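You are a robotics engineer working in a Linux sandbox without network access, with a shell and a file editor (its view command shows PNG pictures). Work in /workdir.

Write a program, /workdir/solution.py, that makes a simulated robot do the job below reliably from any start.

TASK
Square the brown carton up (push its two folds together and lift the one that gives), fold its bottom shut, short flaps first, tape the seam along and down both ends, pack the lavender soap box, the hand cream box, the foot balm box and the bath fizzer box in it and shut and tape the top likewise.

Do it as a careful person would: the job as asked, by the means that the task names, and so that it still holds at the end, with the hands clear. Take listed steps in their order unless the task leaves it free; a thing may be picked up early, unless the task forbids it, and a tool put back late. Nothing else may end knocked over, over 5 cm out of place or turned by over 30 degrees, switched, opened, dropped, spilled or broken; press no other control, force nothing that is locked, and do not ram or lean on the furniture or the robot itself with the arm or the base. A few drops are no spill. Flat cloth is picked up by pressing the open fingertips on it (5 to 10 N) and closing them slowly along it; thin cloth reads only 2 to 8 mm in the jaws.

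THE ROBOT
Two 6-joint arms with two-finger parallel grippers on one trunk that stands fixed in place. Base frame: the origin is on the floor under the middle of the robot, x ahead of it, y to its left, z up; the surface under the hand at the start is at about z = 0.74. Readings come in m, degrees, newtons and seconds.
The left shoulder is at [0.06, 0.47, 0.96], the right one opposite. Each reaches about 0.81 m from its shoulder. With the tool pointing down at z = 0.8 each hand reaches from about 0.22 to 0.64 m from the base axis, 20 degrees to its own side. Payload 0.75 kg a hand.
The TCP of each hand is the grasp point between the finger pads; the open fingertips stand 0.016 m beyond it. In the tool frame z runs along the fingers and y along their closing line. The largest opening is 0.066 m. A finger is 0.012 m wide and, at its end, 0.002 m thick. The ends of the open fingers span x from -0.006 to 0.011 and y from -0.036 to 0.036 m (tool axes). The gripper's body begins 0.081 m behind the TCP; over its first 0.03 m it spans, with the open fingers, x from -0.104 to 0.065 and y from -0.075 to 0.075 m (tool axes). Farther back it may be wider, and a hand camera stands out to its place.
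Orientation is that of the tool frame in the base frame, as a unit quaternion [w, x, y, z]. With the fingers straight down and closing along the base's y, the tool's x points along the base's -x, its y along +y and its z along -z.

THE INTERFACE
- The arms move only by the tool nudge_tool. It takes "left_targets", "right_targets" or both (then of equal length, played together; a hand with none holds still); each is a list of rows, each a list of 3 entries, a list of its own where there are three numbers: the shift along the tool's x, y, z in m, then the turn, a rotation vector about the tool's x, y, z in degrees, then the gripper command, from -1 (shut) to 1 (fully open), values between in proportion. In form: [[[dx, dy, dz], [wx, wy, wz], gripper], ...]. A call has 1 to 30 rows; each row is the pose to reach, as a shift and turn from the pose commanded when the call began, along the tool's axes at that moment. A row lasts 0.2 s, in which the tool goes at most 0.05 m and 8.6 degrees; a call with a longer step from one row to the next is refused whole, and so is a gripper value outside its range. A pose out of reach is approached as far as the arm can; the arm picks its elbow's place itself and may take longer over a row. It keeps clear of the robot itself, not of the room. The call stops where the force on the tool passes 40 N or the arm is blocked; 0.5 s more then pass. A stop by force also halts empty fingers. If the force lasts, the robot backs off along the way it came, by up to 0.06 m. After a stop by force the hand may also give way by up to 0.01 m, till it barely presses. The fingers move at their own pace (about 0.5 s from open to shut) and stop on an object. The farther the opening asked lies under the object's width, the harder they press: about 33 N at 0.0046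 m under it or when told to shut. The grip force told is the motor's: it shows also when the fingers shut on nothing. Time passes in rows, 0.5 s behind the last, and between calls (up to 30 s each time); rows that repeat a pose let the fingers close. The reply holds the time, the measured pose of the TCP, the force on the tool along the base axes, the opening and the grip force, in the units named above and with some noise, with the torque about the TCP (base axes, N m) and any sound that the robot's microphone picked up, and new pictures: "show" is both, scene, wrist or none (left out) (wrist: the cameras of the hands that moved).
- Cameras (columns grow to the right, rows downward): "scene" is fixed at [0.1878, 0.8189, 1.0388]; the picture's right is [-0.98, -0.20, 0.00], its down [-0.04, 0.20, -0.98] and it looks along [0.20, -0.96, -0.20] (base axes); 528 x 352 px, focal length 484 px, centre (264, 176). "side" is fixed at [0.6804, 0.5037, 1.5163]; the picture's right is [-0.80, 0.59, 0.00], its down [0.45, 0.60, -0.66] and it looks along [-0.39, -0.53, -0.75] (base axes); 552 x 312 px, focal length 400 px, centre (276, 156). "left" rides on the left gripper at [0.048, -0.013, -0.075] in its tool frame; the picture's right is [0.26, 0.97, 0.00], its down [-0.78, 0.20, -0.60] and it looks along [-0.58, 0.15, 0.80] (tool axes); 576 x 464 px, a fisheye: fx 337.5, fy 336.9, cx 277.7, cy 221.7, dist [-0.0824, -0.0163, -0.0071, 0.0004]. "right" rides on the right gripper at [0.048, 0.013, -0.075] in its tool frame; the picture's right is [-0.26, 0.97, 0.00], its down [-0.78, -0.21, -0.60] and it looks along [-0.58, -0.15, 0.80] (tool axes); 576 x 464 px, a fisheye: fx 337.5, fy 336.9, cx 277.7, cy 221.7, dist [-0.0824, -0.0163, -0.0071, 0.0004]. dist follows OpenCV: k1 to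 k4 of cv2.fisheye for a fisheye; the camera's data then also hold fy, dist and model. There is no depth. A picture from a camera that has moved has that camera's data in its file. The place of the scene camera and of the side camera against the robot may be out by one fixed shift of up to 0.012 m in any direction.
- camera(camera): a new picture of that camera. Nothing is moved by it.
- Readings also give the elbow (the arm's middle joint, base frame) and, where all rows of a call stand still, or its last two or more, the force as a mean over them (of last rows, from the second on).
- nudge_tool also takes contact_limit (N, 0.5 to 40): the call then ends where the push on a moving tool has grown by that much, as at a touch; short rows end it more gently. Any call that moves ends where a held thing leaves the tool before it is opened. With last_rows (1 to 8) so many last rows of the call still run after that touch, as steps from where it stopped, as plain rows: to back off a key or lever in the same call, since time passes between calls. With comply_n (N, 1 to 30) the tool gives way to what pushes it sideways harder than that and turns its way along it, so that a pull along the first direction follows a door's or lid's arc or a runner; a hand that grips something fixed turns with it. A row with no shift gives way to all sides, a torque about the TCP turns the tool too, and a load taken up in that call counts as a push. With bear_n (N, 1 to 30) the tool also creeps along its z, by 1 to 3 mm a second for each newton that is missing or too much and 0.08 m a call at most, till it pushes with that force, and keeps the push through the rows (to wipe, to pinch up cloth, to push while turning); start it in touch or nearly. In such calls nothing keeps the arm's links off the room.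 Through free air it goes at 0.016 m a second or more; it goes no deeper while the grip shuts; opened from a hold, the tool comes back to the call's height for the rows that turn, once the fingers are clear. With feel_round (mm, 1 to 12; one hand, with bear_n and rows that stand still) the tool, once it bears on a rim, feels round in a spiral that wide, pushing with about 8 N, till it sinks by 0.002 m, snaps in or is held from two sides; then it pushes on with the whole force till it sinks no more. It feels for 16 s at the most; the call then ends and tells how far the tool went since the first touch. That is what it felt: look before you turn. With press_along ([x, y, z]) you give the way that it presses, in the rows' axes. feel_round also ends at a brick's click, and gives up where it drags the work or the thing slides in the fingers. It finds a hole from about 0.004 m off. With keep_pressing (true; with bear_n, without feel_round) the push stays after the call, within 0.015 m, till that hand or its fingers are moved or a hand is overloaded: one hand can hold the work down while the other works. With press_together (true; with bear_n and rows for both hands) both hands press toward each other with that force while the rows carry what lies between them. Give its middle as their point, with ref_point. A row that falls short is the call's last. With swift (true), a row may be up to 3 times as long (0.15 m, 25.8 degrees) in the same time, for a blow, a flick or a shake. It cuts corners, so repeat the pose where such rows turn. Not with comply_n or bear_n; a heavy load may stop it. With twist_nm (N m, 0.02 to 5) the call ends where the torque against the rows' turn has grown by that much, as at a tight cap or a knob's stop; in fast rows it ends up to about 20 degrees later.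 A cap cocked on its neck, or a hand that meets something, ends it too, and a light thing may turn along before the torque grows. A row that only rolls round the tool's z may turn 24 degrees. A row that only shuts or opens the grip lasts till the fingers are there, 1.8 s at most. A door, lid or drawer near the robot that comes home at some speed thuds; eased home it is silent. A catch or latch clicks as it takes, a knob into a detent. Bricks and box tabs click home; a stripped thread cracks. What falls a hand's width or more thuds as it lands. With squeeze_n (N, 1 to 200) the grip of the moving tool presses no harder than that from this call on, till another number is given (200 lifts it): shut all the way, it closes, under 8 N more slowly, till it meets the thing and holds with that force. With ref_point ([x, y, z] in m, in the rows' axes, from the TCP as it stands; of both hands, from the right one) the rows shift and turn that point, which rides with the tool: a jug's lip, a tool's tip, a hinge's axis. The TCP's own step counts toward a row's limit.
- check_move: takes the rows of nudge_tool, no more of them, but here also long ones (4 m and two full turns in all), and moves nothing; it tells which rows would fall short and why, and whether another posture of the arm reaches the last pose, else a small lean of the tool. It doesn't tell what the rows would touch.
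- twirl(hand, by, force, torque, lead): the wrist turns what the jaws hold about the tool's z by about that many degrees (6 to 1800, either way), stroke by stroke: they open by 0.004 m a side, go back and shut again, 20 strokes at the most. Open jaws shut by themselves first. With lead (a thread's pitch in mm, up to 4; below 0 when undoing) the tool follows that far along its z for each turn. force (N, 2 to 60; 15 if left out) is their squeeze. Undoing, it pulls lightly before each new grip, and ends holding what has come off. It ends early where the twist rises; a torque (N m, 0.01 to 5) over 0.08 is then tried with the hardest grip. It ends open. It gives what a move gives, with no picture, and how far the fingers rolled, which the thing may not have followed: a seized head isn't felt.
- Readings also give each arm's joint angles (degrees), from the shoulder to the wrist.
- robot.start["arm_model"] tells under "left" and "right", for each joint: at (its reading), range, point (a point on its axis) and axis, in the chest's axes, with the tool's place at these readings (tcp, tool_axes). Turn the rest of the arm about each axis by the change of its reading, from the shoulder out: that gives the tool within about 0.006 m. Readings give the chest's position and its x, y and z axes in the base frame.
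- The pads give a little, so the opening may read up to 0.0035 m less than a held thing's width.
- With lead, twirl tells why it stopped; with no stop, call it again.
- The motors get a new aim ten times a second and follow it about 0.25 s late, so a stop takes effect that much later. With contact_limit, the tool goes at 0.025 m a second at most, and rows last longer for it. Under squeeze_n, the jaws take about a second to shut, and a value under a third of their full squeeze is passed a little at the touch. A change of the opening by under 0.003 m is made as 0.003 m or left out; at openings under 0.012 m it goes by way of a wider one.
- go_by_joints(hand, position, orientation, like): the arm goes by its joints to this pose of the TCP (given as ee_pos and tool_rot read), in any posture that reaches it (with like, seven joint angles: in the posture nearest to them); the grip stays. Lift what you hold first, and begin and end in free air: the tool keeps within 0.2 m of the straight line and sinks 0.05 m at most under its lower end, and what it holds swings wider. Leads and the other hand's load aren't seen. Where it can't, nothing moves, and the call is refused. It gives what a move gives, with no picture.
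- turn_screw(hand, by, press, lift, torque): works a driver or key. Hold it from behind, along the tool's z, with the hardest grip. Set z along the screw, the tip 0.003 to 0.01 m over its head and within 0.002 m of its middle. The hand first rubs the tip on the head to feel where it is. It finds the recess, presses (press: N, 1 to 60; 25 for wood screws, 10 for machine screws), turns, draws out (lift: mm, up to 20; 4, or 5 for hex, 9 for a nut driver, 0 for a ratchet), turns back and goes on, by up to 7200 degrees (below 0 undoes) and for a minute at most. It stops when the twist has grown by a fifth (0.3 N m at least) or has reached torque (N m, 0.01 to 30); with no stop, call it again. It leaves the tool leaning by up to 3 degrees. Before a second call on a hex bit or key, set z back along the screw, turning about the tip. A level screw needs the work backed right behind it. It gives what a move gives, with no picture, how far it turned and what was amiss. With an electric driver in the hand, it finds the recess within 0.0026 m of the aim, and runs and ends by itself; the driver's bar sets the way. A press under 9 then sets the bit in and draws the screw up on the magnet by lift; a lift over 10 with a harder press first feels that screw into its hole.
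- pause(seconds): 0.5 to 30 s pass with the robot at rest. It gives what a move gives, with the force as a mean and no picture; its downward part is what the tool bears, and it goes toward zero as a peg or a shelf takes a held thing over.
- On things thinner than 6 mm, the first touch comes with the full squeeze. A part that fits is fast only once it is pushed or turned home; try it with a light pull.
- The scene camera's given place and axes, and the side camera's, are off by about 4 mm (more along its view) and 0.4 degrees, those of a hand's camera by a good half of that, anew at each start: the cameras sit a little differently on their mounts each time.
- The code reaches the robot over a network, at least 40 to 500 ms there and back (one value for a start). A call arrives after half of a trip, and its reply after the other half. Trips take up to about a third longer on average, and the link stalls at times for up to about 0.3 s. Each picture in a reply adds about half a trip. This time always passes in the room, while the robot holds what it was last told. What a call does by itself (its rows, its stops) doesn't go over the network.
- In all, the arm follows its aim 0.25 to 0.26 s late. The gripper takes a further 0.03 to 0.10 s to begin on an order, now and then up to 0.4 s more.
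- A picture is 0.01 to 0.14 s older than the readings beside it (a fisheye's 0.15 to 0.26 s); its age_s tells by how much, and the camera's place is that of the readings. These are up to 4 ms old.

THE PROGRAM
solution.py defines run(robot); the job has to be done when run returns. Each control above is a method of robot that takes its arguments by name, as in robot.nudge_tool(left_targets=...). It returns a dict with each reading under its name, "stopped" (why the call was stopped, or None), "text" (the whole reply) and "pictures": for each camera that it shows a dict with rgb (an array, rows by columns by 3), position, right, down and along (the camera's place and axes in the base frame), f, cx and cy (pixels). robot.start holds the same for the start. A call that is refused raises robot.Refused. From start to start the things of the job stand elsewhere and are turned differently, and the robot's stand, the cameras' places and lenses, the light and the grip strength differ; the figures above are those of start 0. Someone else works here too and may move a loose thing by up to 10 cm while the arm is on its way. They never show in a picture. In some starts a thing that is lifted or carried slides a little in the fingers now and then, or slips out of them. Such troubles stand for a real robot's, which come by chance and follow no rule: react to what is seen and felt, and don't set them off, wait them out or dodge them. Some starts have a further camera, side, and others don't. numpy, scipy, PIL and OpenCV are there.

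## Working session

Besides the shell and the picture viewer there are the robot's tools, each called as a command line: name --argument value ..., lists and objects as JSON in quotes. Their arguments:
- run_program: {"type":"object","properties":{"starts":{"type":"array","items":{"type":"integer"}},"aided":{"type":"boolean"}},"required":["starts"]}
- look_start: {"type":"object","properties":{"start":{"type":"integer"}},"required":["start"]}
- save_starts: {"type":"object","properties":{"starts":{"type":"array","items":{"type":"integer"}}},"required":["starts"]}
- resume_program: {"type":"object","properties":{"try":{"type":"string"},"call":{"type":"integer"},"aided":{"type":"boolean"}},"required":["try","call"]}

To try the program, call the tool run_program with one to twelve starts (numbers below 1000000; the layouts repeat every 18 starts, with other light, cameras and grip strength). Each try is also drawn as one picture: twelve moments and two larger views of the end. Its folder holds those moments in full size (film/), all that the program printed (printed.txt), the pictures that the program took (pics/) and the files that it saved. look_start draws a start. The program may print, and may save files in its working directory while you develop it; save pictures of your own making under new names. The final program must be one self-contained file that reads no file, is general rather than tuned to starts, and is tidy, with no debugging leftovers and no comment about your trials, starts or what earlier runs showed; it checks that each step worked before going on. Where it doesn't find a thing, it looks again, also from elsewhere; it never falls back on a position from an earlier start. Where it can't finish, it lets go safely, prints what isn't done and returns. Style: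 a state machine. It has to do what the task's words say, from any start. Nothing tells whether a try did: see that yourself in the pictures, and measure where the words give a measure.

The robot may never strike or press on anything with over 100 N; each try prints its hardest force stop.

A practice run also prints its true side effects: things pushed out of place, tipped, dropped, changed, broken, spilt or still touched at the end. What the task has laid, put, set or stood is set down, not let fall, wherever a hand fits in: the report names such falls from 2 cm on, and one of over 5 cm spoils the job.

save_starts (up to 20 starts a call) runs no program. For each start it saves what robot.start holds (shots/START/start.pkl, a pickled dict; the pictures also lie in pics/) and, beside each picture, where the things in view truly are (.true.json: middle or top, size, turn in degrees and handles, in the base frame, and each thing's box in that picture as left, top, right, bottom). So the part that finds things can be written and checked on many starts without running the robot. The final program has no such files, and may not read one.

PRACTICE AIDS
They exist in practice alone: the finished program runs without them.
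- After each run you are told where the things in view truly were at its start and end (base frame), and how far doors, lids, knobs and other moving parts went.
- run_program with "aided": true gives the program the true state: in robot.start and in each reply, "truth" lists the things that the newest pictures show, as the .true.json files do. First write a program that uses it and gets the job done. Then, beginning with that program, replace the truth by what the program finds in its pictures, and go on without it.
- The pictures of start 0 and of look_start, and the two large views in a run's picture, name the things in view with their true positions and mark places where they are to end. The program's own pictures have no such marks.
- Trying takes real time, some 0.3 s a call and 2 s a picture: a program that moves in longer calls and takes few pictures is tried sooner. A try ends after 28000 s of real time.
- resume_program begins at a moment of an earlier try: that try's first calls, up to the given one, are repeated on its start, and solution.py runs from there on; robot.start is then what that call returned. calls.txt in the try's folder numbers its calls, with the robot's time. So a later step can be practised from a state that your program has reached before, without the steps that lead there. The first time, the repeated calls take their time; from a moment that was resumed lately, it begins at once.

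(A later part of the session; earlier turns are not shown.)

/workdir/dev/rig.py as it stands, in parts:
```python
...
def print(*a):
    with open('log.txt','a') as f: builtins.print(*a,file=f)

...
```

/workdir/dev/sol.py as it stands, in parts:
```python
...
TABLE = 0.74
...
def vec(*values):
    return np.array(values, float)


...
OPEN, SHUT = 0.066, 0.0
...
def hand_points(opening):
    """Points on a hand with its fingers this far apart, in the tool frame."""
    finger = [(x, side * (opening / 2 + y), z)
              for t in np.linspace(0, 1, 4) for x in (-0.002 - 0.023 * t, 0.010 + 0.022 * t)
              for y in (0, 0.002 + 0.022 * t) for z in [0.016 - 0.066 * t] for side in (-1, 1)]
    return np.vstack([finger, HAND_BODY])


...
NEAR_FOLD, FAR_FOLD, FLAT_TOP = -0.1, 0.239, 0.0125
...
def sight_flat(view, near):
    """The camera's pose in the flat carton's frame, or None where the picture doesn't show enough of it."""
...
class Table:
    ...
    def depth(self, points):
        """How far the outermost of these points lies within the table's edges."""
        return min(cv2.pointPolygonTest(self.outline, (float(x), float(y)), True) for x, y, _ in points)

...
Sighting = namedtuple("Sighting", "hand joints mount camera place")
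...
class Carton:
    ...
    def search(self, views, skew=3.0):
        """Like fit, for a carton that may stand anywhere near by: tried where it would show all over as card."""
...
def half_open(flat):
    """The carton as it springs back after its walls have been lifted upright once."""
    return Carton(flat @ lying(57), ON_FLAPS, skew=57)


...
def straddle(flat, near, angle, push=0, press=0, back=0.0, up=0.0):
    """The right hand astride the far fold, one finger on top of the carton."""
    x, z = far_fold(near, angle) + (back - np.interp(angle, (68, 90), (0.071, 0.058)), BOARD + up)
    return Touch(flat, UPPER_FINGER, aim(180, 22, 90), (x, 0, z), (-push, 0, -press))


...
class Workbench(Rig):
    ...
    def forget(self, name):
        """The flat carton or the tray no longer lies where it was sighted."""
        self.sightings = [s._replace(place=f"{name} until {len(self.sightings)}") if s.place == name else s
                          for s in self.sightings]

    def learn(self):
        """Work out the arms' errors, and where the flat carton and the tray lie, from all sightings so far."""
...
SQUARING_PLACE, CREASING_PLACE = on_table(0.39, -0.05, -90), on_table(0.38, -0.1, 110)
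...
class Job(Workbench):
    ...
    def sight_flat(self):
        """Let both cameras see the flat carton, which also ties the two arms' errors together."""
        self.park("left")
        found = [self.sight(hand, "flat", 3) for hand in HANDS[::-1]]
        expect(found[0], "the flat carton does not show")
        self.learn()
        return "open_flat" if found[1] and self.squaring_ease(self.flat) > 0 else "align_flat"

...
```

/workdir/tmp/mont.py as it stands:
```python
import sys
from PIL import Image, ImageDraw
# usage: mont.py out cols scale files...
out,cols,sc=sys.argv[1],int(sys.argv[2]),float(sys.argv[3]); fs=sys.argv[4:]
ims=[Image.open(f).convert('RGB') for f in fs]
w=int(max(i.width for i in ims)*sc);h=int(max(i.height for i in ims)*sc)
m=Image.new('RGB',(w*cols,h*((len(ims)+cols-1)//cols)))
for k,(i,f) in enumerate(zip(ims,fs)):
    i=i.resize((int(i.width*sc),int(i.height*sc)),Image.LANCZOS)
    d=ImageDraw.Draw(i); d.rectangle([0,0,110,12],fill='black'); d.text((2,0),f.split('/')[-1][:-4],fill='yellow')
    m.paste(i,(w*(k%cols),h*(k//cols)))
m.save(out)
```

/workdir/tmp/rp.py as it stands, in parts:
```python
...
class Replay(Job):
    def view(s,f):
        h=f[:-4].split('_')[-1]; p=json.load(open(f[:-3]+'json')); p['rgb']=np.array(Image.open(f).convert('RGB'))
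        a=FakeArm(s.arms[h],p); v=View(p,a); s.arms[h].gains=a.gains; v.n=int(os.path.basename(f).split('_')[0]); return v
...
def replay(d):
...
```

```bash
cd /workdir && cat src/20_motion.py && cat src/40_flat.py
```

```text
# ------------------------------------------------------------------ motion

ROW_TIME, ROW_SHIFT, ROW_TURN, LONGEST_ROW = 0.2, 0.04, 6.5, vec(0.049, 8.4)
FELL_SHORT = "a row fell short"
OPEN, SHUT = 0.066, 0.0
FINGERTIP = vec(0.004, 0, 0.016)
NO_LOAD = np.zeros((0, 3))
JOINT_STIFFNESS = vec(1.25, 4.0, 3.5, 0.7, 1.5, 0.5)  # N m a degree
STRETCHED_ELBOW = 14


class Arm:
    """One arm. Poses are true ones; `errors` tells how the motors' readings differ from them."""

    def __init__(self, hand, reply):
        self.hand = hand
        self.errors = np.zeros(15)
        self.reply = reply
        self.sent, self.unsure = self.read_pose(), False
        self.opening = OPEN
        self.holds, self.load, self.source = None, NO_LOAD, None
        self.trim = np.zeros(6)
        self.drift = np.zeros(6)
        self.gains = None
        self.lens = View(reply["pictures"][hand], self)
        self.q = self.joints()

    def read_pose(self):
        w, x, y, z = self.reply[self.hand + "_tool_rot"]
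        return Pose(self.reply[self.hand + "_ee_pos"], Rotation.from_quat([x, y, z, w]).as_matrix())

    def read_joints(self):
        told = np.delete(self.reply[self.hand + "_joint angles"], 2) * JOINT_SIGN[self.hand]
        q = inverse(self.hand, self.read_pose(), told)
        return q if q is not None and np.abs(q - told).max() < 1 else told

    def joints(self):
        return self.read_joints() + self.errors[:6]

    def place(self, q):
        return forward(self.hand, q).shifted(self.errors[6:9])

    def solve(self, pose, near=None):
        return inverse(self.hand, pose.shifted(-self.errors[6:9]), near)

    @property
    def pose(self):
        """Where the tool is."""
        return self.place(self.joints())

    @property
    def target(self):
        """Where the tool was last asked to be."""
        return self.place(self.q)

    @property
    def width(self):
        return self.reply[self.hand + "_width"]

    @property
    def force(self):
        return np.array(self.reply[self.hand + "_ft_force"])

    def has_grip(self):
        """Whether there is still something between the fingers."""
        return self.width > 0.012

    def miss(self, touch):
        """From where a touch should be to where that point of the tool is."""
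        return self.pose @ touch.point - touch.at

    def slopes(self, q, point):
        """How a point of the tool moves with each joint, in m a radian."""
        return np.array([self.place(q + e) @ point - self.place(q) @ point
                         for e in 0.01 * np.eye(6)]) / np.radians(0.01)

    def give(self, q, force, point):
        """How far the soft joints have to be overdriven to push with this force at a point of the tool."""
        return self.slopes(q, point) @ force / JOINT_STIFFNESS

    def stiffness(self, point):
        """The force it takes to displace a point of the tool, in N a metre."""
        slopes = self.slopes(self.q, point)
        return np.linalg.inv(slopes.T @ (np.radians(1 / JOINT_STIFFNESS)[:, None] * slopes))

    def lack(self, force):
        """How much harder to press down for this force. Near its shoulder, more of the arm's reading is friction."""
        reach = np.linalg.norm((self.target.p - SHOULDER[self.hand])[:2])
        return np.clip((force + np.interp(reach, (0.3, 0.6), (6, 0)) - self.force[2]) / 1.35, -12, 6)

    def pushing(self, pose):
        """The pose to ask for so that the tool pushes as a touch demands."""
        q = self.solve(pose, self.q) if isinstance(pose, Touch) else None
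        return pose if q is None else self.place(q + self.give(q, pose.force, pose.point))

    def lag(self, q):
        """How far the joints are expected to rest from their command, by weight and friction."""
        shoulder, elbow = gravity_load(self.hand, q)
        sag = vec(0, 0.14 * shoulder - 0.5, 0.1 * elbow - 0.3, 0.1, 0.1, 0)
        friction = vec(0.08, 0.2 + 0.08 * abs(shoulder), 0.28, 0.25, 0.2, 0.2)
        return sag - friction * self.drift

    def turn(self, change):
        """Note which way the joints go. A trim outlasts neither a reversal nor a long way."""
        drift = np.clip(self.drift + change / 0.3, -1, 1)
        self.trim, self.drift = self.trim * np.exp(-0.7 * np.abs(drift - self.drift) - np.abs(change).max() / 30), drift

    def command(self, q):
        """The pose to send so that the joints come to q. It steps over a straight wrist, on which a row would stall."""
        self.turn(q - self.q)
        self.q = q
        sent = q - self.errors[:6] - self.lag(q) + self.trim
        sent[4] = np.copysign(max(abs(sent[4]), 1.5), sent[4])
        return forward(self.hand, sent)

    def astray(self):
        """Whether the tool is farther from its command than soft joints can explain."""
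        distance, angle = self.read_pose().gap(self.sent)
        return distance > 0.07 or angle > 14

    def halted(self, sent):
        """Take over the pose at which a call was stopped. A stop also lets an idle arm go slack."""
        self.sent, self.unsure = sent, True
        q = inverse(self.hand, self.sent, self.read_joints())
        q = (self.read_joints() if q is None else q) + self.errors[:6] - self.trim
        self.q = q + self.lag(q)


class Rig:
    """The two arms and their cameras."""

    def __init__(self, robot):
        self.robot = robot
        self.arms = {hand: Arm(hand, robot.start) for hand in HANDS}
        self.left, self.right = self.arms["left"], self.arms["right"]
        self.heard = ""

    def call(self, name, **arguments):
        reply = getattr(self.robot, name)(**arguments)
        for arm in self.arms.values():
            if arm.hand + "_ee_pos" in reply:
                arm.reply = reply
        self.heard += " ".join(re.findall(r"heard:( .*)", reply["text"]))
        return reply

    def wait(self, seconds=0.5):
        self.call("pause", seconds=seconds)

    def look(self, hand):
        """A picture from a hand's camera, taken when the hand has come to rest."""
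        self.wait()
        return View(self.call("camera", camera=hand)["pictures"][hand], self.arms[hand])

    def play(self, tracks, **options):
        """Run rows of (joints, opening) for one or both hands. Returns why it stopped, or None."""
        arms = [self.arms[hand] for hand in tracks]
        poses, openings = [[arm.sent for arm in arms]], [None]
        for row in zip(*tracks.values()):
            last, new = poses[-1], [arm.command(q) for arm, (q, _) in zip(arms, row)]
            count = int(np.max([np.array(a.gap(b)) / LONGEST_ROW for a, b in zip(last, new)])) + 1
            poses += [[a.toward(b, (i + 1) / count) for a, b in zip(last, new)] for i in range(count)]
            openings += [[opening for _, opening in row]] * count
        first, leeway = 0, 0.02
        while first < len(poses) - 1:
            paths, rows = list(zip(*poses[first:first + 29])), {}
            for arm, path, widths in zip(arms, paths, zip(*openings[first + 1:first + 29])):
                steps = [path[0].inv() @ pose for pose in path[1:]]
                grips = np.clip(2 * np.array(widths) / OPEN - 1, -1, 1).tolist()
                rows[arm.hand + "_targets"] = [[s.p.tolist(), to_rotvec(s.R).tolist(), g] for s, g in zip(steps, grips)]
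                arm.opening = widths[-1]
            reply = self.call("nudge_tool", **rows, **options)
            stopped = reply["stopped"]
            short = re.search(r"\(row (\d+):.*? short by ([\d.]+) m and ([\d.]+)", reply["text"])
            count = int(short.group(1)) if short else len(paths[0]) - 1
            first += count
            leeway -= max(float(short.group(2)), 0.004 * float(short.group(3)), 0.004) if short else 0
            for arm, path in zip(arms, paths):
                arm.sent = self.stopped_at(arm, path, reply["text"]) if stopped else path[count]
                if arm.astray():
                    arm.sent, leeway = arm.read_pose(), -1
                arm.unsure |= bool(short)
            if stopped or leeway < 0:
                for arm in self.arms.values() if stopped else arms:
                    arm.halted(arm.sent if arm in arms else arm.read_pose())
                return stopped or FELL_SHORT
        return None

    @staticmethod
    def stopped_at(arm, poses, text):
        """The commanded pose after a stop: the measured one, or the point on the rows' line nearest to it."""
        here = arm.read_pose()
        row = re.search(r"in row (\d+)", text)
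        if "on the row's line" not in text or not row:
            return here
        poses, nearest = poses[:int(row.group(1)) + 1], []
        for a, b in zip(poses, poses[1:]):
            step = b.p - a.p
            nearest.append(a.toward(b, np.clip((here.p - a.p) @ step / (step @ step + 1e-12), 0, 1)))
        return min(nearest, key=lambda pose: np.linalg.norm(pose.p - here.p))

    def anchor(self, hand):
        """In free air: if the commanded pose is in doubt, as after a stop, command the present one outright."""
        arm = self.arms[hand]
        if not arm.unsure and np.all(np.array(arm.pose.gap(arm.target)) < (0.028, 3.5)):
            return
        q = arm.joints()
        if q[2] < STRETCHED_ELBOW:
            q += (0, -12, 20, 0, -8, 0)
        pose, like = arm.command(q), np.insert((q - arm.errors[:6]) * JOINT_SIGN[hand], 2, 0)
        with suppress(self.robot.Refused):
            self.call("go_by_joints", hand=hand, position=pose.p.tolist(), like=like.tolist(),
                      orientation=np.roll(Rotation.from_matrix(pose.R).as_quat(), 1).tolist())
            arm.sent, arm.unsure = pose, False

    def move(self, *paths, **options):
        """Like lead, where nothing should stop the hands."""
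        stopped = self.lead(*paths, **options)
        expect(not stopped, f"the hands were stopped: {stopped}")

    def lead(self, left=None, right=None, speed=0.12, turn=30.0, hold=0, opening=None, **options):
        """Straight lines through poses (one, or a list) for one or both hands, in step.

        Returns why they stopped, or None."""
        paths = {hand: list(map(self.arms[hand].pushing, path if isinstance(path, list) else [path]))
                 for hand, path in zip(HANDS, (left, right)) if path is not None}
        tracks = {hand: [] for hand in paths}
        last = {hand: self.arms[hand].target for hand in paths}
        for k in range(max(map(len, paths.values()))):
            goal = {hand: path[min(k, len(path) - 1)] for hand, path in paths.items()}
            distance, angle = np.max([last[hand].gap(goal[hand]) for hand in paths], axis=0)
            count = max(1, int(np.ceil(max(distance / min(speed * ROW_TIME, ROW_SHIFT * 0.8),
                                           angle / min(turn * ROW_TIME, ROW_TURN)) - 1e-3)))
            for hand, track in tracks.items():
                arm = self.arms[hand]
                for i in range(count):
                    q = arm.solve(last[hand].toward(goal[hand], (i + 1) / count), track[-1][0] if track else arm.q)
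                    if joint_margin(q - arm.errors[:6] if q is not None else None) < 0:
                        raise Trouble(f"the {hand} hand cannot reach {np.round(goal[hand].p, 3)}")
                    track.append((q, arm.opening if opening is None else opening))
            last = goal
        return self.play({hand: track + track[-1:] * hold for hand, track in tracks.items()}, **options)

    def swing(self, hand, postures):
        """Go by the joints through these postures."""
        arm, track = self.arms[hand], []
        for last, q in zip([arm.q] + postures, postures):
            fine = [arm.place(between) for between in np.linspace(last, q, 9)]
            distance, angle = 8 * np.max([a.gap(b) for a, b in zip(fine, fine[1:])], axis=0)
            straight = np.abs(np.linspace(last[4], q[4], 50) - arm.errors[4]).min() < 4
            rows = max(distance / (ROW_SHIFT * 0.8), angle / ROW_TURN, np.abs(q - last).max() / 8, 1)
            rows *= 1.5 if straight else 1
            track += list(np.linspace(last, q, 1 + int(np.ceil(rows)))[1:])
        return self.play({hand: [(q, arm.opening) for q in track]})

    def grip(self, hand, opening, hold=4, **options):
        return self.play({hand: [(self.arms[hand].q, opening)] * hold}, **options)

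    def settle(self, *hands, within=0.002):
        """In free air: trim the command till the tool rests where it was asked to."""
        for _ in range(4):
            off = [self.arms[hand] for hand in hands]
            off = [arm for arm in off if np.any(np.array(arm.pose.gap(arm.target)) > (within, 1.0))]
            if not off:
                return
            for arm in off:
                change, trim = arm.q - arm.joints(), arm.trim
                arm.turn(change * (np.abs(change) > 0.1))
                arm.trim = np.clip(trim + 0.8 * change, -2.5, 2.5)
            self.play({arm.hand: [(arm.q, arm.opening)] * 2 for arm in off})


# --------------------------------------------------------- the flat carton
# Its frame lies on the table under the middle of the front wall, which faces down. x runs from the near fold
# (front wall to left wall) to the far fold (right wall to back wall); the bottom flaps lie toward -y.

LENGTH, WIDTH, FLAP, BOARD = 0.2, 0.14, 0.07, 0.0035
NEAR_FOLD, FAR_FOLD, FLAT_TOP = -0.1, 0.239, 0.0125
FLAT_MIDDLE = vec(0.0695, 0, FLAT_TOP)
FLAT_BLOCK = ((NEAR_FOLD, -0.121, 0), (FAR_FOLD, 0.121, FLAT_TOP))


def flat_edges():
    """Points on the upper layer's edges, their outward normals, and which of them lie on the slots."""
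    lines = [((-0.1, -0.042), (-0.1, 0.042), (-1, 0), False), ((0.239, -0.046), (0.239, 0.046), (1, 0), False)]
    for s in (1, -1):
        lines += [((-0.09, s * 0.1175), (0.03, s * 0.1175), (0, s), False),
                  ((0.048, s * 0.121), (0.23, s * 0.121), (0, s), False),
                  ((-0.097, s * 0.056), (-0.097, s * 0.112), (-1, 0), False),
                  ((0.236, s * 0.056), (0.236, s * 0.115), (1, 0), False),
                  ((0.0364, s * 0.056), (0.0364, s * 0.112), (1, 0), True),
                  ((0.0418, s * 0.056), (0.0418, s * 0.115), (-1, 0), True)]
    points, outward, slot = [], [], []
    for a, b, normal, is_slot in lines:
        for x, y in np.linspace(a, b, int(np.hypot(b[0] - a[0], b[1] - a[1]) / 0.006)):
            points.append((x, y, np.interp(x, (-0.1, 0.039), (0.0075, FLAT_TOP))))
            outward.append((*normal, 0))
            slot.append(is_slot)
    return np.array(points), np.array(outward, float), np.array(slot)


def spot_flat(view, near=(0.4, -0.2), reach=0.42):
    """The flat carton's rough place, in either of its two senses, and how well it shows."""
    grid = plan_grid(on_table(*near[:2], 0), reach, 0.005, FLAT_TOP)
    place, score = match_plan(view.sample(view.evidence(is_flat_carton), grid), grid,
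                              [corners_of(*FLAT_BLOCK) - FLAT_MIDDLE], range(-180, 0, 3))
    return place @ Pose((-FLAT_MIDDLE[0], 0, 0)), score


def camera_over_flat(view, guess):
    """Fit the camera to the flat carton's edges.

    Returns its pose in the carton's frame and the edge points that fit."""
    points, outward, slot = flat_edges()
    image, start, x = view.colours()[..., 0], guess.inv() @ view.pose, np.zeros(6)

    def pose(x):
        return Pose(start.p + x[3:], from_rotvec(x[:3]) @ start.R)

    def misfit(x):
        across = ((view.project(points[used], pose(x)) - found[used]) * normal[used]).sum(1)
        return np.r_[across, x[:3] / 6, x[3:] / 0.03]

    for span in (20, 14, 8, 8, 4, 3, 3):
        pixels = view.project(points, pose(x))
        normal = unit(view.project(points + 0.001 * outward @ rot_z(-90), pose(x)) - pixels)[:, ::-1] * (-1, 1)
        found, used = find_edges(view, image, pixels, normal, span, 12)
        used &= ~slot | (span < 6)
        x = least_squares(misfit, x, loss="soft_l1", f_scale=span / 8, max_nfev=12).x
    fits = np.zeros(len(points), bool)
    fits[used] = np.abs(misfit(x)[:-6]) < 1.2
    return pose(x), fits


def sight_flat(view, near):
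    """The camera's pose in the flat carton's frame, or None where the picture doesn't show enough of it."""
    _, outward, slot = flat_edges()
    guess = spot_flat(view, near @ FLAT_MIDDLE, 0.31)[0]
    seen = [camera_over_flat(view, place) for place in (guess, guess @ Pose((2 * FLAT_MIDDLE[0], 0, 0), rot_z(180)))]
    pose, fits = max(seen, key=lambda s: s[1].sum() + 3 * s[1][slot].sum())
    sides = [(fits & ~slot & (outward @ n > 0.5)).sum() for n in ((1, 0, 0), (-1, 0, 0), (0, 1, 0), (0, -1, 0))]
    return pose if fits.sum() > 85 and fits[slot].sum() > 8 and sorted(sides)[1] > 6 else None


# ---------------------------------------------------------------- the tray
# Its frame lies on the table under its middle, x along its length.

TRAY_FLOOR = 0.004
TRAY_BLOCK = ((-0.145, -0.095, 0), (0.145, 0.095, 0.012))
TRAY_SHAPE = np.array([(sx * (x + 0.012 * c), sy * (y + 0.012 * s), z)
                       for x, y, z in ((0.133, 0.083, 0.0105), (0.126, 0.076, 0))
                       for c, s in map(cos_sin, (0, 45, 90)) for sx in (-1, 1) for sy in (-1, 1)])


def spot_tray(view, near=(0.42, 0.2), reach=0.4):
    """The tray's rough place and how well it shows."""
    grid = plan_grid(on_table(*near[:2], 0), reach, 0.005, 0.008)
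    return match_plan(view.sample(view.evidence(is_tray), grid), grid, [TRAY_SHAPE], range(0, 180, 3))


def sight_tray(view, near):
    """The camera's pose in the tray's frame, or None where the picture doesn't show enough of it."""
    guess = spot_tray(view, near.p, 0.28)[0]
    guess = guess @ Pose(R=rot_z(180 * (abs(wrap(guess.yaw - near.yaw)) > 90)))

    def place(x):
        return guess @ Pose(x[:3], from_rotvec(x[3:]))

    x, share, count = fit_outline([view], is_not_mat, lambda x: [place(x) @ TRAY_SHAPE],
                                  vec(0.03, 0.03, 0.03, 6, 6, 6), crisp=False)
    return place(x).inv() @ view.pose if share > 0.62 and share * count > 85 else None
```

```bash
cd /workdir && sed -n 1,80p src/61_touches.py && for s in 62 65 69 68; do echo == $s; grep -n -B1 "failed" runs/114_start$s/printed.txt; done
```

```text
# ------------------------------------------------------------ the touches
# Each function gives the touch of one hand in one piece of work, for some stage of that work. A plan is a list of
# (hand, points of the hand, poses): the poses that the work takes a hand through, for finding a place to do it in.

BACK_CORNER, FRONT_CORNER = vec(-0.002, 0, 0.016), vec(0.010, 0, 0.016)
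SIDE = {"left": -1, "right": 1}


def both(touch, frame, *stages):
    return [[touch(frame, hand, *stage) for stage in stages] for hand in HANDS]


def plan_for(openings, paths):
    return [(hand, hand_points(opening), path) for hand, opening, path in zip(HANDS, openings, paths)]


def foremost(R, direction):
    """The corner of a fingertip that meets a surface first."""
    return max((BACK_CORNER, FRONT_CORNER), key=lambda corner: (R @ corner) @ direction)


def dragging(way, point, R):
    """A shut hand comes down on a point of a thing and takes it along a way."""
    spots = [place @ point for place in way]
    return ([Touch(Pose(), FINGERTIP, R, spots[0] + (0, 0, height)) for height in (0.065, 0.008, 0)]
            + [Touch(Pose(), FINGERTIP, R, b, 4 * unit(b - a + 1e-9)) for a, b in zip(spots, spots[1:])])


# Squaring, in the flat carton's frame. `near` is where the left hand has found the near fold.

def backstop(flat, x, z, push=0, press=0):
    """The left fingertips behind the near fold."""
    return Touch(flat, (0.004, -0.002, 0.016), aim(0, 41, -90), (x, 0, z), (push, 0, -press))


def poke(flat, x, z, push=0, press=0):
    """The right fingertips against the far fold."""
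    return Touch(flat, BACK_CORNER, aim(180, 36), (x, 0, z), (-push, 0, -press))


def far_fold(near, angle):
    """The far fold's x and z when the end walls stand at an angle."""
    return vec(near + LENGTH, BOARD) + WIDTH * np.array(cos_sin(angle))


def lift_fold(flat, near, angle, force):
    at = far_fold(near, angle)
    return poke(flat, *at, *force * unit(at - (near, BOARD)))


UPPER_FINGER = vec(0.004, 0.034, 0.016)


def straddle(flat, near, angle, push=0, press=0, back=0.0, up=0.0):
    """The right hand astride the far fold, one finger on top of the carton."""
    x, z = far_fold(near, angle) + (back - np.interp(angle, (68, 90), (0.071, 0.058)), BOARD + up)
    return Touch(flat, UPPER_FINGER, aim(180, 22, 90), (x, 0, z), (-push, 0, -press))


def squaring_plan(flat):
    left = [backstop(flat, x, z) for x, z in ((-0.109, 0.04), (-0.112, 0.003), (-0.085, 0.003), (-0.16, 0.09))]
    right = [poke(flat, 0.248, 0.04), poke(flat, 0.25, 0.007)]
    right += [lift_fold(flat, -0.09, a, 0) for a in (30, 60, 90, 35)]
    return plan_for((SHUT, OPEN), (left, right))


def straightening_plan(flat, first):
    left = [backstop(flat, x, z) for x, z in ((-0.125, 0.03), (NEAR_FOLD, 0.003), (-0.16, 0.09))]
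    right = [straddle(flat, NEAR_FOLD, first, back=0.025, up=0.05)]
    right += [straddle(flat, NEAR_FOLD, a) for a in (first, 94, 115, 136)]
    return plan_for((SHUT, OPEN), (left, right))


SWING_BEND = -15


def swinging_up(carton, goal):
    """The rims through which the lying carton swings up to stand at a place, bottom upward."""
== 62
8-straighten
9:  failed: the hands were stopped: stopped in row 3 (right hand): the force on the tool passed its limit at 41 N (the readings are from after the stop); the commanded pose is now the measured one
--
15-straighten
16:  failed: the hands were stopped: stopped in row 5 (right hand): the force on the tool passed its limit at 47 N (the readings are from after the stop); the commanded pose is now the measured one
--
24-fold short flaps
25:  failed: the left hand cannot reach [ 0.35  -0.014  1.009]
--
32-tape
33:  failed: no tape comes off the roll on the seam
== 65
32-tape
33:  failed: no tape comes off the roll on the seam
== 69
8-straighten
9:  failed: the left hand cannot reach [0.353 0.169 0.913]
--
12-straighten
13:  failed: the left hand cannot reach [0.353 0.161 0.913]
--
16-straighten
17:  failed: the left hand cannot reach [0.349 0.173 0.913]
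--
20-straighten
21:  failed: the left hand cannot reach [0.348 0.181 0.913]
== 68
4-clear tray
5:  failed: the tray does not show
--
7-look again
8:  failed: the tray does not show
--
10-look again
11:  failed: the tray does not show
--
13-look again
14:  failed: the tray does not show
--
16-look again
17:  failed: the tray does not show
```

```bash
cd /workdir && cat tmp/rc.py && ls runs/114_start62 runs/114_start62/film | head -30 && grep -n "stop" runs/114_start62/calls.txt | head -10; sed -n 1,3p runs/114_start62/calls.txt | cut -c1-300; ls runs/114_start62/pics | grep png | sort -n | tr '\n' ' '
```

```text
"""rc.py run start a b : read TCP, command error and force per call"""
import sys; sys.path.insert(0,'/workdir/dev')
from sol import *
R=np.loadtxt('/workdir/runs/%s_start%s/rec.txt'%tuple(sys.argv[1:3])); a,b=map(int,sys.argv[3:5])
for n in range(a,b+1):
    s='%d'%n
    for r in R[R[:,0]==n]:
        h=HANDS[int(r[1])]
        if len(sys.argv)>5 and h[0] not in sys.argv[5]: continue
        P,S=forward(h,r[8:14]),forward(h,r[2:8])
        s+='  %s %s e%s F%s q5=%d'%(h[0],np.round(1e3*P.p).astype(int),np.round(1e3*(P.p-S.p)).astype(int),np.round(r[14:17]).astype(int),r[12])
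    if len(s)>5: print(re.sub(r'\s+',' ',s).replace('[ ','['))
runs/114_start62:
calls.txt
film
film.png
pics
printed.txt
solution.py

runs/114_start62/film:
00_0s.png
01_50s.png
02_118s.png
03_205s.png
04_330s.png
05_517s.png
06_807s.png
07_996s.png
08_1233s.png
09_1534s.png
10_1988s.png
11_2344s.png
1 4.1 s nudge_tool
2 5.3 s pause
3 5.4 s camera
000_left.png 000_right.png 000_scene.png 000_side.png 004_left.png 006_right.png 009_left.png 012_right.png 015_left.png 018_right.png 023_right.png 028_right.png 034_right.png 038_right.png 042_right.png 046_right.png 050_right.png 054_right.png 058_right.png 062_right.png 068_left.png 073_left.png 077_left.png 082_left.png 086_left.png 091_left.png 095_left.png 098_left.png 103_left.png 106_left.png 110_left.png 133_left.png 137_left.png 140_left.png 164_right.png 169_right.png 172_right.png 178_left.png 182_left.png 186_left.png 190_left.png 209_left.png 213_right.png 230_right.png 235_right.png 241_left.png 244_left.png 248_left.png 268_right.png 273_right.png 276_right.png 281_left.png 286_left.png 291_left.png 311_left.png 314_right.png 330_right.png 333_right.png 338_left.png 341_left.png 345_left.png 350_right.png 354_right.png 360_right.png 366_left.png 370_left.png 373_left.png 377_left.png 396_left.png 399_right.png 415_left.png 418_right.png 421_left.png 424_right.png 439_left.png 442_right.png 456_left.png 459_right.png 462_left.png 465_right.png 489_left.png 493_right.png 506_left.png 509_right.png 512_left.png 515_right.png 534_left.png 538_right.png 550_left.png 553_right.png 578_left.png 581_right.png 595_right.png 598_right.png 601_right.png 610_right.png 614_right.png 652_left.png 657_right.png 671_right.png 674_right.png 677_right.png 689_right.png 693_right.png 745_left.png 750_right.png 756_right.png 761_right.png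 779_left.png 783_right.png 797_left.png 800_right.png 815_left.png 818_right.png 832_left.png 835_right.png 847_left.png 850_right.png 853_left.png 856_right.png 869_left.png 872_right.png 875_left.png 878_right.png 882_left.png 905_left.png 931_left.png 953_left.png 973_left.png 976_right.png 989_left.png 992_right.png 1012_left.png 1016_right.png 1028_right.png 1031_right.png 1034_right.png 1037_right.png 1040_right.png 1053_right.png 1057_right.png 1106_left.png 1111_right.png 1118_right.png 1124_right.png 1141_left.png 1145_right.png 1148_left.png 1151_right.png 1154_right.png 1157_right.png 1160_right.png 1163_left.png 1166_left.png 1183_left.png 1186_left.png 
```

```bash
cd /workdir && cat src/25_space.py
```

```text
# --------------------------------------------------------------- free space

def block_points(low, high, spacing=0.025):
    """Points on the faces of a block."""
    axes = [np.linspace(a, b, 2 + int((b - a) / spacing)) for a, b in zip(low, high)]
    points = np.stack(np.meshgrid(*axes), -1).reshape(-1, 3)
    return points[np.any((points == low) | (points == high), axis=1)]


def corners_of(low, high):
    return np.array(list(product(*zip(low, high))), float)


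class Block:
    """An obstacle: a block between two corners in a frame."""

    def __init__(self, frame, low, high):
        self.to_local, self.low, self.high = frame.inv(), np.array(low, float), np.array(high, float)

    def distance(self, points):
        local = self.to_local @ points
        beyond = np.maximum(self.low - local, local - self.high)
        return (np.linalg.norm(np.maximum(beyond, 0), axis=-1) + np.minimum(beyond.max(-1), 0)).min()


class Stand(Block):
    """The robot's own stand, from which its controller keeps the hands a centimetre away."""

    def distance(self, points):
        distance = super().distance(points)
        return min(distance, 3 * (distance - 0.01))


TABLE_TOP = Block(Pose(), (-1, -2, 0), (2, 2, TABLE))
STAND = Stand(Pose(), (-0.4, -0.62, 0), (0.165, 0.62, 0.83))
HAND_BODY = np.vstack([block_points(*corners) for corners in (
    ((-0.017, -0.075, -0.1), (0.026, 0.075, -0.072)), ((0.03, -0.022, -0.085), (0.065, 0.022, -0.065)),
    ((-0.104, -0.03, -0.125), (-0.05, 0.03, -0.083)), ((-0.035, -0.035, -0.2), (0.035, 0.035, -0.1)))])


def hand_points(opening):
    """Points on a hand with its fingers this far apart, in the tool frame."""
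    finger = [(x, side * (opening / 2 + y), z)
              for t in np.linspace(0, 1, 4) for x in (-0.002 - 0.023 * t, 0.010 + 0.022 * t)
              for y in (0, 0.002 + 0.022 * t) for z in [0.016 - 0.066 * t] for side in (-1, 1)]
    return np.vstack([finger, HAND_BODY])


def limb_points(arm, q):
    """Points on the middle line of the upper arm and the forearm."""
    elbow, wrist, _ = links(arm.hand, q)
    t = np.linspace(0, 1, 8)[:, None]
    return np.vstack([SHOULDER[arm.hand] + t[3:] * (elbow - SHOULDER[arm.hand]), elbow + t * (wrist - elbow)])


class Space:
    """What one arm, with what it carries, has to keep clear of."""

    def __init__(self, arm, blocks, points, other=None):
        self.arm, self.blocks, self.points = arm, blocks, points
        self.other = other and (cKDTree(other.target @ np.vstack([hand_points(other.opening), other.load])),
                                cKDTree(limb_points(other, other.q)))

    def room(self, q):
        """The least distance to anything at these joint angles."""
        hand, limbs = self.arm.place(q) @ self.points, limb_points(self.arm, q)
        if joint_margin(q) < 3 or (limbs[-1] - SHOULDER[self.arm.hand])[:2] @ cos_sin(q[0]) < 0.08:
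            return -1.0
        gaps = [min(block.distance(hand), block.distance(limbs) - 0.035) for block in self.blocks]
        gaps.append(np.hypot(*(hand[hand[:, 2] < 1.05] - SHOULDER[self.arm.hand])[:, :2].T).min(initial=1) - 0.09)
        gaps.append(np.linalg.norm(hand[::4, None] - limbs[None, :4], axis=-1).min() - 0.05)
        gaps.append((q[2] - STRETCHED_ELBOW) / 500)
        return min(gaps + [self.apart(hand, limbs)])

    def apart(self, hand, limbs):
        """The distance of these points of a hand and its arm from the other arm."""
        return min((min(tree.query(hand)[0].min(), tree.query(limbs)[0].min() - 0.035) - thick
                    for tree, thick in zip(self.other or (), (0.015, 0.05))), default=1.0)

    def crowded(self, q):
        return self.apart(self.arm.place(q) @ self.points, limb_points(self.arm, q)) < 0.02

    def passable(self, a, b, margins):
        """Whether the way by the joints from a to b keeps margins that may be less near its two ends."""
        count = 2 + int(np.abs(b - a).max() / 3)
        for t in sorted(np.linspace(0, 1, count), key=lambda t: abs(t - 0.5)):
            steps = np.array([t, 1 - t]) * (count - 1)
            if self.room(a + t * (b - a)) < min(0.025, *(np.array(margins) + 0.002 * steps)):
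                return False
        return True

    def route(self, goal):
        """Postures that lead to the goal, or None."""
        arm, start = self.arm, self.arm.q

        def leaving(q, back, height):
            """Draw back along the fingers, then go up."""
            drawn = arm.place(q) @ Pose((0, 0, -back))
            return [arm.solve(drawn, q), arm.solve(drawn.shifted(0, 0, height), q)]

        exits = ((0, 0), (0, 0.05), (0.03, 0), (0, 0.12), (0.03, 0.08), (0, 0.2))
        outs, ins = ([leaving(q, *exit) for exit in exits] for q in (start, goal))
        ways = [a + b[::-1] for a in outs for b in ins]
        for shares in [(0.5,)] * 200 + [(0.3, 0.7), (0.9,), (0.1,)] * 200:
            detour = [start + t * (goal - start) + RANDOM.normal(0, 22, 6) - (0, 20, 0, 0, 0, 0) for t in shares]
            ways.append(outs[RANDOM.integers(6)] + detour + ins[RANDOM.integers(6)][::-1])
        for way in ways:
            if any(q is None for q in way):
                continue
            stops = [start] + [q for q, before in zip(way + [goal], [start] + way) if np.abs(q - before).max() > 0.2]
            margins = [min(0.025, self.room(q) - 0.003) for q in stops]
            if min(margins) >= min(margins[0], margins[-1], 0.012) and all(
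                    self.passable(*stops[i:i + 2], margins[i:i + 2]) for i in range(len(stops) - 1)):
                return stops[1:] or [goal]
        return None


def comfort(track):
    """How well postures keep off the joints' stops, a stretched elbow and a straight or whirling wrist: under 0
    is too near."""
    if any(q is None or q[4] * track[0][4] < 0 for q in track):
        return -1.0
    whirl = np.abs(np.diff(track, axis=0)).max(initial=0)
    return min((80 - whirl) / 20,
               *(min((joint_margin(q) - 6) / 6, (q[2] - STRETCHED_ELBOW - 8) / 16, (abs(q[4]) - 9) / 8) for q in track))


def best_track(arm, poses, least=0.0):
    """The joint angles through a row of poses in the better of the wrist's two postures; None if neither will do."""
    q, tracks = arm.solve(poses[0]), []
    if q is None:
        return None
    for near in sorted((q, np.r_[q[:3], wrap(q[3] + 180), -q[4], wrap(q[5] + 180)]), key=lambda q: abs(q[3])):
        track = []
        for pose in poses:
            near = arm.solve(pose, near)
            if near is None:
                return None
            track.append(near)
        if comfort(track) >= least:
            tracks.append(track)
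    return max(tracks, key=lambda track: min(comfort(track), 1) - np.abs(track)[:, 3].max() / 90, default=None)


def by_distance(places, origin):
    return sorted(places,
                  key=lambda place: np.linalg.norm(place.p - origin.p) + 0.002 * abs(wrap(place.yaw - origin.yaw)))


def easiest(options, ease):
    """The first option with an ease of 1 or more, else the one with the most; None if none is over 0."""
    best, most = None, 0
    for option in options:
        value = ease(option)
        if value >= 1:
            return option
        if value > most:
            best, most = option, value
    return best


def slide_way(start, goal, room):
    """Places through which a thing can be slid from start to goal with room all round; None if there are none."""
    least = min(0.012, room(start) - 0.004, room(goal) - 0.004)
    for spread in np.linspace(0, 0.07, 150):
        stops = [start, moved(start.toward(goal, RANDOM.uniform(0, 1) ** 2), *RANDOM.normal(0, spread, 2), 0), goal]
        way = [a.toward(b, t) for a, b in zip(stops, stops[1:]) for t in np.linspace(0, 1, 6)[1:]]
        if all(room(place) > least for place in way):
            return way
    return None
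```

```bash
cd /workdir && P=runs/114_start62/pics && python3 tmp/mont.py /tmp/m.png 4 0.7 $P/209_left.png $P/213_right.png $P/230_right.png $P/235_right.png $P/311_left.png $P/314_right.png $P/330_right.png $P/333_right.png $P/396_left.png $P/399_right.png $P/415_left.png $P/418_right.png && sed -n 191,230p runs/114_start62/calls.txt | tr '\n' ';' && cat runs/114_start62/printed.txt | cut -c1-60 | tr '\n' ';'
```

```text
191 400.2 s nudge_tool;192 401.4 s pause;193 401.6 s camera;194 408.3 s nudge_tool;195 410.3 s nudge_tool;196 411.5 s pause;197 411.6 s camera;198 418.1 s nudge_tool;199 419.2 s nudge_tool;200 425.0 s nudge_tool;201 426.9 s nudge_tool;202 428.0 s pause;203 428.2 s camera;204 430.1 s nudge_tool;205 431.3 s pause;206 431.4 s camera;207 433.1 s nudge_tool;208 434.3 s pause;209 434.4 s camera;210 438.8 s nudge_tool;211 444.6 s nudge_tool;212 446.0 s nudge_tool;213 450.7 s nudge_tool;214 451.8 s nudge_tool;215 452.9 s nudge_tool;216 457.1 s nudge_tool;217 458.2 s nudge_tool;218 459.3 s nudge_tool;219 461.3 s nudge_tool;220 463.2 s nudge_tool;221 465.1 s nudge_tool;222 468.2 s nudge_tool;223 470.0 s nudge_tool;224 474.7 s nudge_tool;225 476.0 s nudge_tool;226 478.6 s nudge_tool;227 479.8 s pause;228 479.9 s camera;229 486.7 s nudge_tool;230 491.4 s nudge_tool;survey;calibrate;take stock;clear tray;align flat;sight flat;open flat;straighten;  failed: the hands were stopped: stopped in row 3 (right ha;draw back;look again;align flat;sight flat;open flat;straighten;  failed: the hands were stopped: stopped in row 5 (right ha;draw back;look again;align flat;sight flat;open flat;straighten;stand up;fold short flaps;  failed: the left hand cannot reach [ 0.35  -0.014  1.009];draw back;look again;fold short flaps;bend long flaps;fold long flaps;fetch gun;tape;  failed: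 no tape comes off the roll on the seam;draw back;look again;bend long flaps;fold long flaps;fetch gun;tape;tape end;return gun;check tape;turn over;spread flaps;pick box;set box;pick box;set box;pick box;set box;pick box;set box;fold short flaps;bend long flaps;fold long flaps;fetch gun;tape;tape end;return gun;check tape;clear carton;check gun;return tray;finish;
```

View /tmp/m.png

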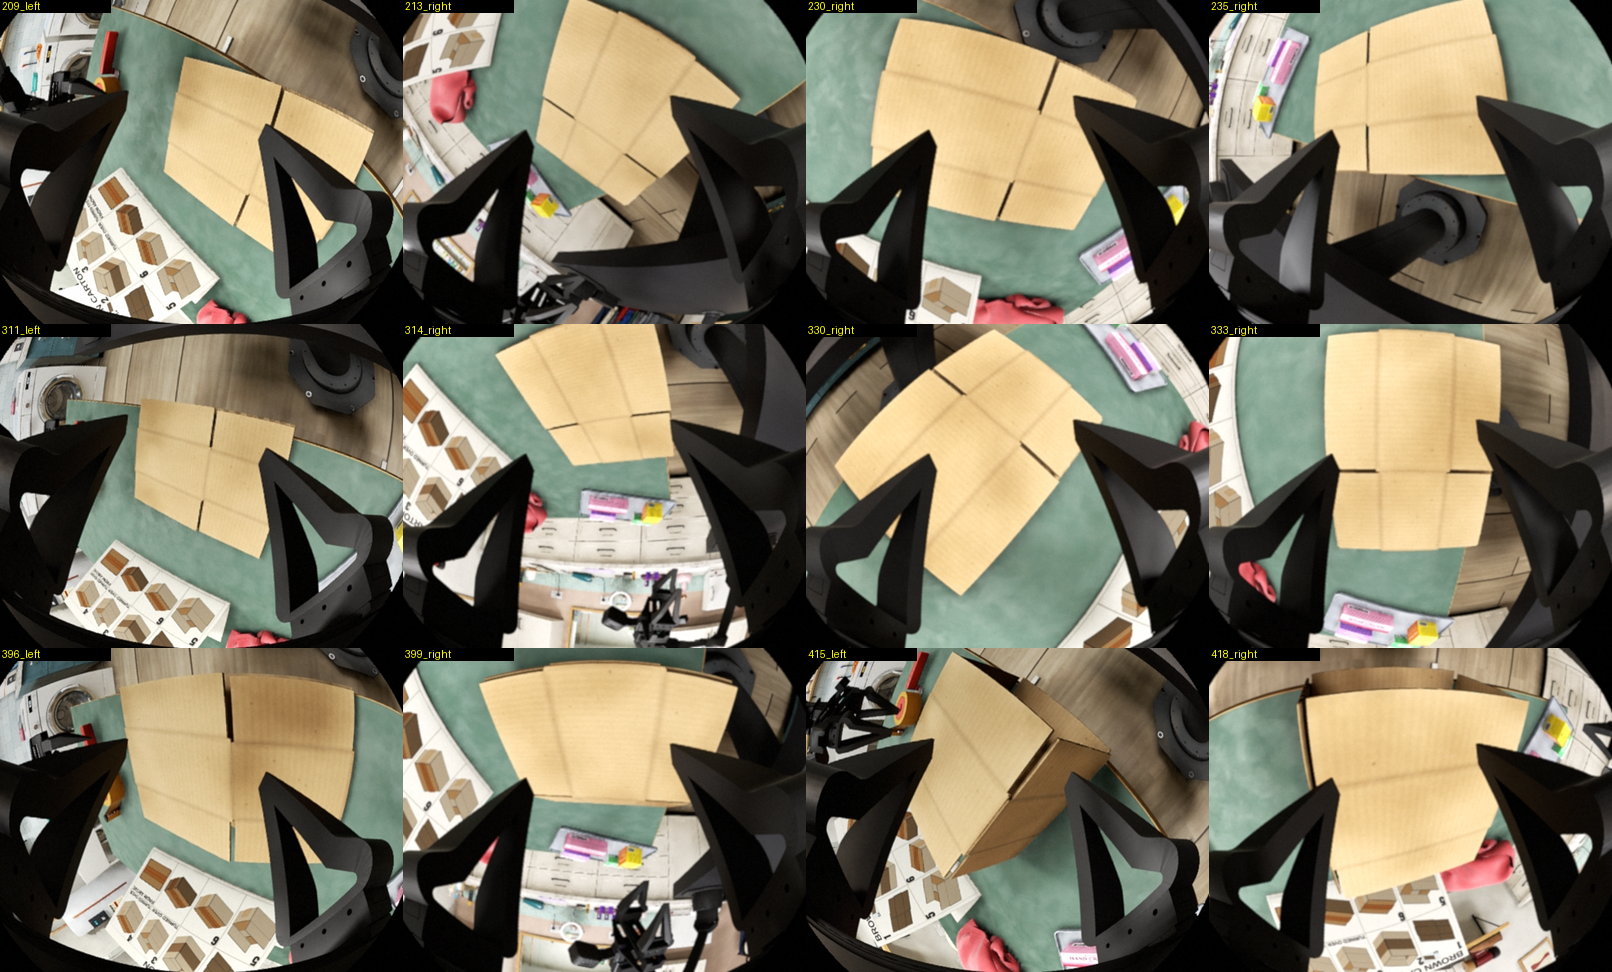

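```bash
cd /workdir && cat src/60_carton.py
```

```text
# ------------------------------------------------------ the squared carton
# Its frame, the rim, lies in the middle of the opening that is worked on: z points out of it, x along the length.
# Flaps 0 and 2 are the long ones, at +y and -y; 1 and 3 the short ones, at -x and +x. Their angles grow inward.

BODY, FLOOR = vec(0.1035, 0.0735, 0.101), -0.0955
ON_FLAPS, ON_BOTTOM = 0.1715, 0.1045  # from the rim to the carton's other end
SEAM_LINE = np.linspace((-0.085, 0, BOARD), (0.085, 0, BOARD), 30)
END_LINE = np.linspace((BODY[0], 0, -0.015), (BODY[0], 0, -0.03), 30)


class Carton:
    def __init__(self, rim, depth, angles=(0, 0, 0, 0), skew=0.0):
        self.rim, self.depth, self.angles, self.skew = rim, depth, np.array(angles, float), skew

    def at(self, rim):
        return Carton(rim, self.depth, self.angles)

    def facing(self, yaw):
        """The same carton, its frame turned half round if that is nearer to a yaw."""
        if abs(wrap(self.rim.yaw - yaw)) <= 90:
            return self
        return Carton(self.rim @ Pose(R=rot_z(180)), self.depth, np.roll(self.angles, 2))

    def stands(self):
        return self.rim.R[2, 2] > 0.5

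    def outermost(self):
        """An angle that lies outside both long flaps."""
        return min(*self.angles[::2], 0) - 5

    def skewed(self, skew):
        """The lying carton with its walls at another angle."""
        return Carton(self.rim @ lying(self.skew).inv() @ lying(skew), self.depth, skew=skew)

    def turnings(self):
        """How the carton with its taped bottom up may stand once it has been turned over, or part of the way."""
        return ([Carton(standing(self.rim, ON_BOTTOM), ON_BOTTOM)]
                + [Carton(flipped(self, a, 0), ON_FLAPS, [90] * 4) for a in (90, 0)])

    def mishaps(self, taped):
        """The other ways in which the carton may stand after a step that was left unfinished."""
        if taped and self.depth == ON_FLAPS:
            return self.at(flipped(self, 0 if self.stands() else -90, 0)).turnings()
        if not self.stands():
            return [self.skewed(skew) for skew in (0, 28, 57)] + [Carton(standing(self.rim, ON_FLAPS), ON_FLAPS)]
        return [Carton(self.rim, self.depth, (long, short) * 2)
                for long, short in ((-70, 0), (0, 0), (-60, 80), (0, 80), (45, 90), (90, 90))]

    def hinge(self, k):
        """A flap's frame in the rim's: x along its hinge, z toward its edge, y out of its outer face."""
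        middle = (0, LENGTH / 2, -BOARD) if k % 2 else (0, WIDTH / 2, 0)
        return Pose(R=rot_z(90 * k)) @ Pose(middle, rot_x(self.angles[k]))

    def pieces(self):
        """The long walls, the end walls and the flaps, each as a frame in the rim's and two corners."""
        return ([(Pose(), (-LENGTH / 2, -BODY[1], -self.depth), (LENGTH / 2, BODY[1], 0)),
                 (Pose(), (-BODY[0], -WIDTH / 2, BOARD - self.depth), (BODY[0], WIDTH / 2, -BOARD))]
                + [(self.hinge(k), (-half, 0, 0), (half, BOARD, FLAP)) for k, half in enumerate((0.097, 0.067) * 2)])

    def parts(self):
        c, s = cos_sin(self.skew)
        sheared = self.rim @ Pose((0, (c - 1) * BODY[1], 0), np.array([[1, s, 0], [0, c, 0], [0, 0, 1]]))
        return [sheared @ (frame @ corners_of(low, high)) for frame, low, high in self.pieces()]

    def points(self):
        return self.rim @ np.vstack([frame @ block_points(low, high, 0.04) for frame, low, high in self.pieces()])

    def blocks(self):
        return [Block(self.rim @ frame, low, high) for frame, low, high in self.pieces()]

    def fit(self, views, skew=3.0):
        """The carton near this one that best fits the views, the share of its outline that does, and that
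        outline's length."""
        def varied(x):
            return Carton(moved(self.rim, *x[:3]), self.depth, np.minimum(self.angles + x[4:], (91, 170) * 2),
                          self.skew + x[3])

        spread = vec(0.015, 0.015, 6, skew, 10, 10, 10, 10)
        x, share, count = fit_outline(views, is_card, lambda x: varied(x).parts(), spread)
        return varied(x), share - 0.08 * np.maximum(np.abs(x / spread)[3:] - 2, 0).sum(), count

    def search(self, views, skew=3.0):
        """Like fit, for a carton that may stand anywhere near by: tried where it would show all over as card."""
        middle = self.rim @ vec(0, 0, -self.depth / 2)
        points = 0.95 * (self.points() - middle)
        shifts = np.array(list(product(np.arange(-0.156, 0.16, 0.012), np.arange(-0.156, 0.16, 0.012), [0])))
        images = [cv2.blur(view.evidence(is_card), (7, 7)) for view in views]
        places = []
        for turn in range(-90, 90, 10):
            grid = middle + shifts[:, None] + points @ rot_z(turn).T
            scores = sum(view.sample(image, grid) for view, image in zip(views, images)).mean(1)
            places.append((scores.max(),
                           Pose(middle + shifts[scores.argmax()], rot_z(turn)) @ Pose(-middle) @ self.rim))
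        places.sort(key=lambda place: -place[0])
        fits = [Carton(rim, self.depth, self.angles, self.skew).fit(views, skew)
                for rim in [self.rim] + [rim for _, rim in places[:3]]]
        return max(fits, key=lambda fit: fit[1])

    def covers(self, view):
        """How much more card than other things lies within the carton's outline in a view, as a share of
        the picture."""
        inside = np.zeros(view.clear.shape, np.uint8)
        for frame, low, high in self.pieces():
            pixels = view.project(self.rim @ frame @ block_points(low, high, 0.03))
            cv2.fillConvexPoly(inside, cv2.convexHull(pixels.astype(np.int32)), 1)
        return (inside * view.evidence(is_card)).mean()

    def sort_flaps(self, views):
        """The same carton with each long flap at the angle that fits best, however far that is from where it was."""
        carton = self
        for k in (0, 2):
            variants = [Carton(carton.rim, carton.depth, np.where(np.arange(4) == k, angle, carton.angles))
                        for angle in range(-90, 91, 30)]
            fits = [variant.fit(views) for variant in [carton] + variants]
            carton = max(fits, key=lambda fit: fit[1] + 10 * sum(map(fit[0].covers, views)))[0]
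        return carton

    def pinch(self, k, lean, roll, bend):
        """The tool pose, in the rim's frame, that holds a flap by its edge and bends it a little."""
        return self.hinge(k) @ Pose(R=rot_x(bend)) @ Pose((0, BOARD / 2, FLAP - 0.011), aim(0, lean, roll))


def shows_tape(views, rim, line=SEAM_LINE):
    """Whether a band runs along a line that is yellower than the card on both its sides, or that glares."""
    for view, middle in product(views, np.arange(-0.018, 0.019, 0.003)):
        grid = rim @ np.array([line + (0, middle + y, 0) for y in (-0.035, -0.015, 0.015, 0.035)])
        red, _, blue = view.sample(view.colours(), grid).transpose(2, 0, 1)
        a, b, c, d = (red - blue) / (red + blue + 20)
        contrast = np.sqrt(np.maximum((b - a) * (c - d), 0)) - 2 * np.abs(a - d)
        if np.percentile(contrast * view.shows(view.project(grid)).all(0), 75) > 0.04:
            return True
    return False


def lying(skew):
    """The bottom's rim in the frame of the flat carton, when that has been opened to within so much of square."""
    return Pose((BODY[1] * cos_sin(skew)[1], -BODY[2] / 2, BODY[1]), rot_x(90))


def half_open(flat):
    """The carton as it springs back after its walls have been lifted upright once."""
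    return Carton(flat @ lying(57), ON_FLAPS, skew=57)


def standing(place, depth):
    """The rim of a carton that stands at a place on the table."""
    return Pose((*place.p[:2], TABLE + depth), rot_z(place.yaw))


def tumbled(carton, axle, R, lift):
    """The rim of a carton that is turned about a point of its own, which stays over its place, just off the table."""
    rim = placed(axle, R, carton.rim @ axle)
    return rim.shifted(0, 0, TABLE + lift - np.vstack(carton.at(rim).parts())[:, 2].min())
```

```bash
cd /workdir/tmp && cat > a63.py <<'EOF'
from rp import *
J=replay('114_start62'); P='/workdir/runs/114_start62/pics/'
for flatpics,pair in ((['164_right','169_right','172_right','178_left','182_left','186_left','190_left'],['209_left','213_right']),(['268_right','273_right','276_right','281_left','286_left','291_left'],['311_left','314_right']),(['350_right','354_right','360_right','366_left','370_left','373_left','377_left'],['396_left','399_right'])):
    J.forget('flat'); place=SQUARING_PLACE
    for f in flatpics:
        v=J.view(P+f+'.png'); c=sight_flat(v,place)
        if c is not None: J.sightings.append(Sighting(v.hand,v.joints,v.mount,c,'flat'))
    J.learn(); print('flat',J.flat.p,J.flat.yaw,'depth',J.table.depth([J.flat@vec(NEAR_FOLD,0,0)]),J.table.depth([J.flat@vec(FAR_FOLD,0,0)]))
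    views=[J.view(P+f+'.png') for f in pair]
    c,share=half_open(J.flat).search(views,12)[:2]; print('skew',c.skew,'share',share,'flat?',[sight_flat(v,J.flat) is not None for v in views])
    for first in (10,15,20,25,30,35,40):
        t=straddle(J.flat,NEAR_FOLD,first); print(first,round(1e3*((t@hand_points(OPEN))[:,2].min()-TABLE)),end='; ')
    print()
EOF
python3 a63.py
```

```text
flat [ 0.435 -0.092  0.74 ] -76.91891556695113 depth 0.07227423787117004 0.14900001883506775
skew 86.09276601171536 share 0.6201362769030296 flat? [False, True]
10 5; 15 17; 20 29; 25 40; 30 51; 35 61; 40 71; 
flat [ 0.439 -0.077  0.74 ] -91.00221493191763 depth 0.10124406218528748 0.09531459212303162
skew 84.91066322526443 share 0.6652412963047682 flat? [True, True]
10 5; 15 17; 20 29; 25 40; 30 51; 35 61; 40 71; 
flat [ 0.434 -0.098  0.74 ] -89.80879562885386 depth 0.09404543042182922 0.09517669677734375
skew 59.685235494625914 share 0.6258064516129033 flat? [False, False]
10 5; 15 17; 20 29; 25 40; 30 51; 35 61; 40 71; 
```

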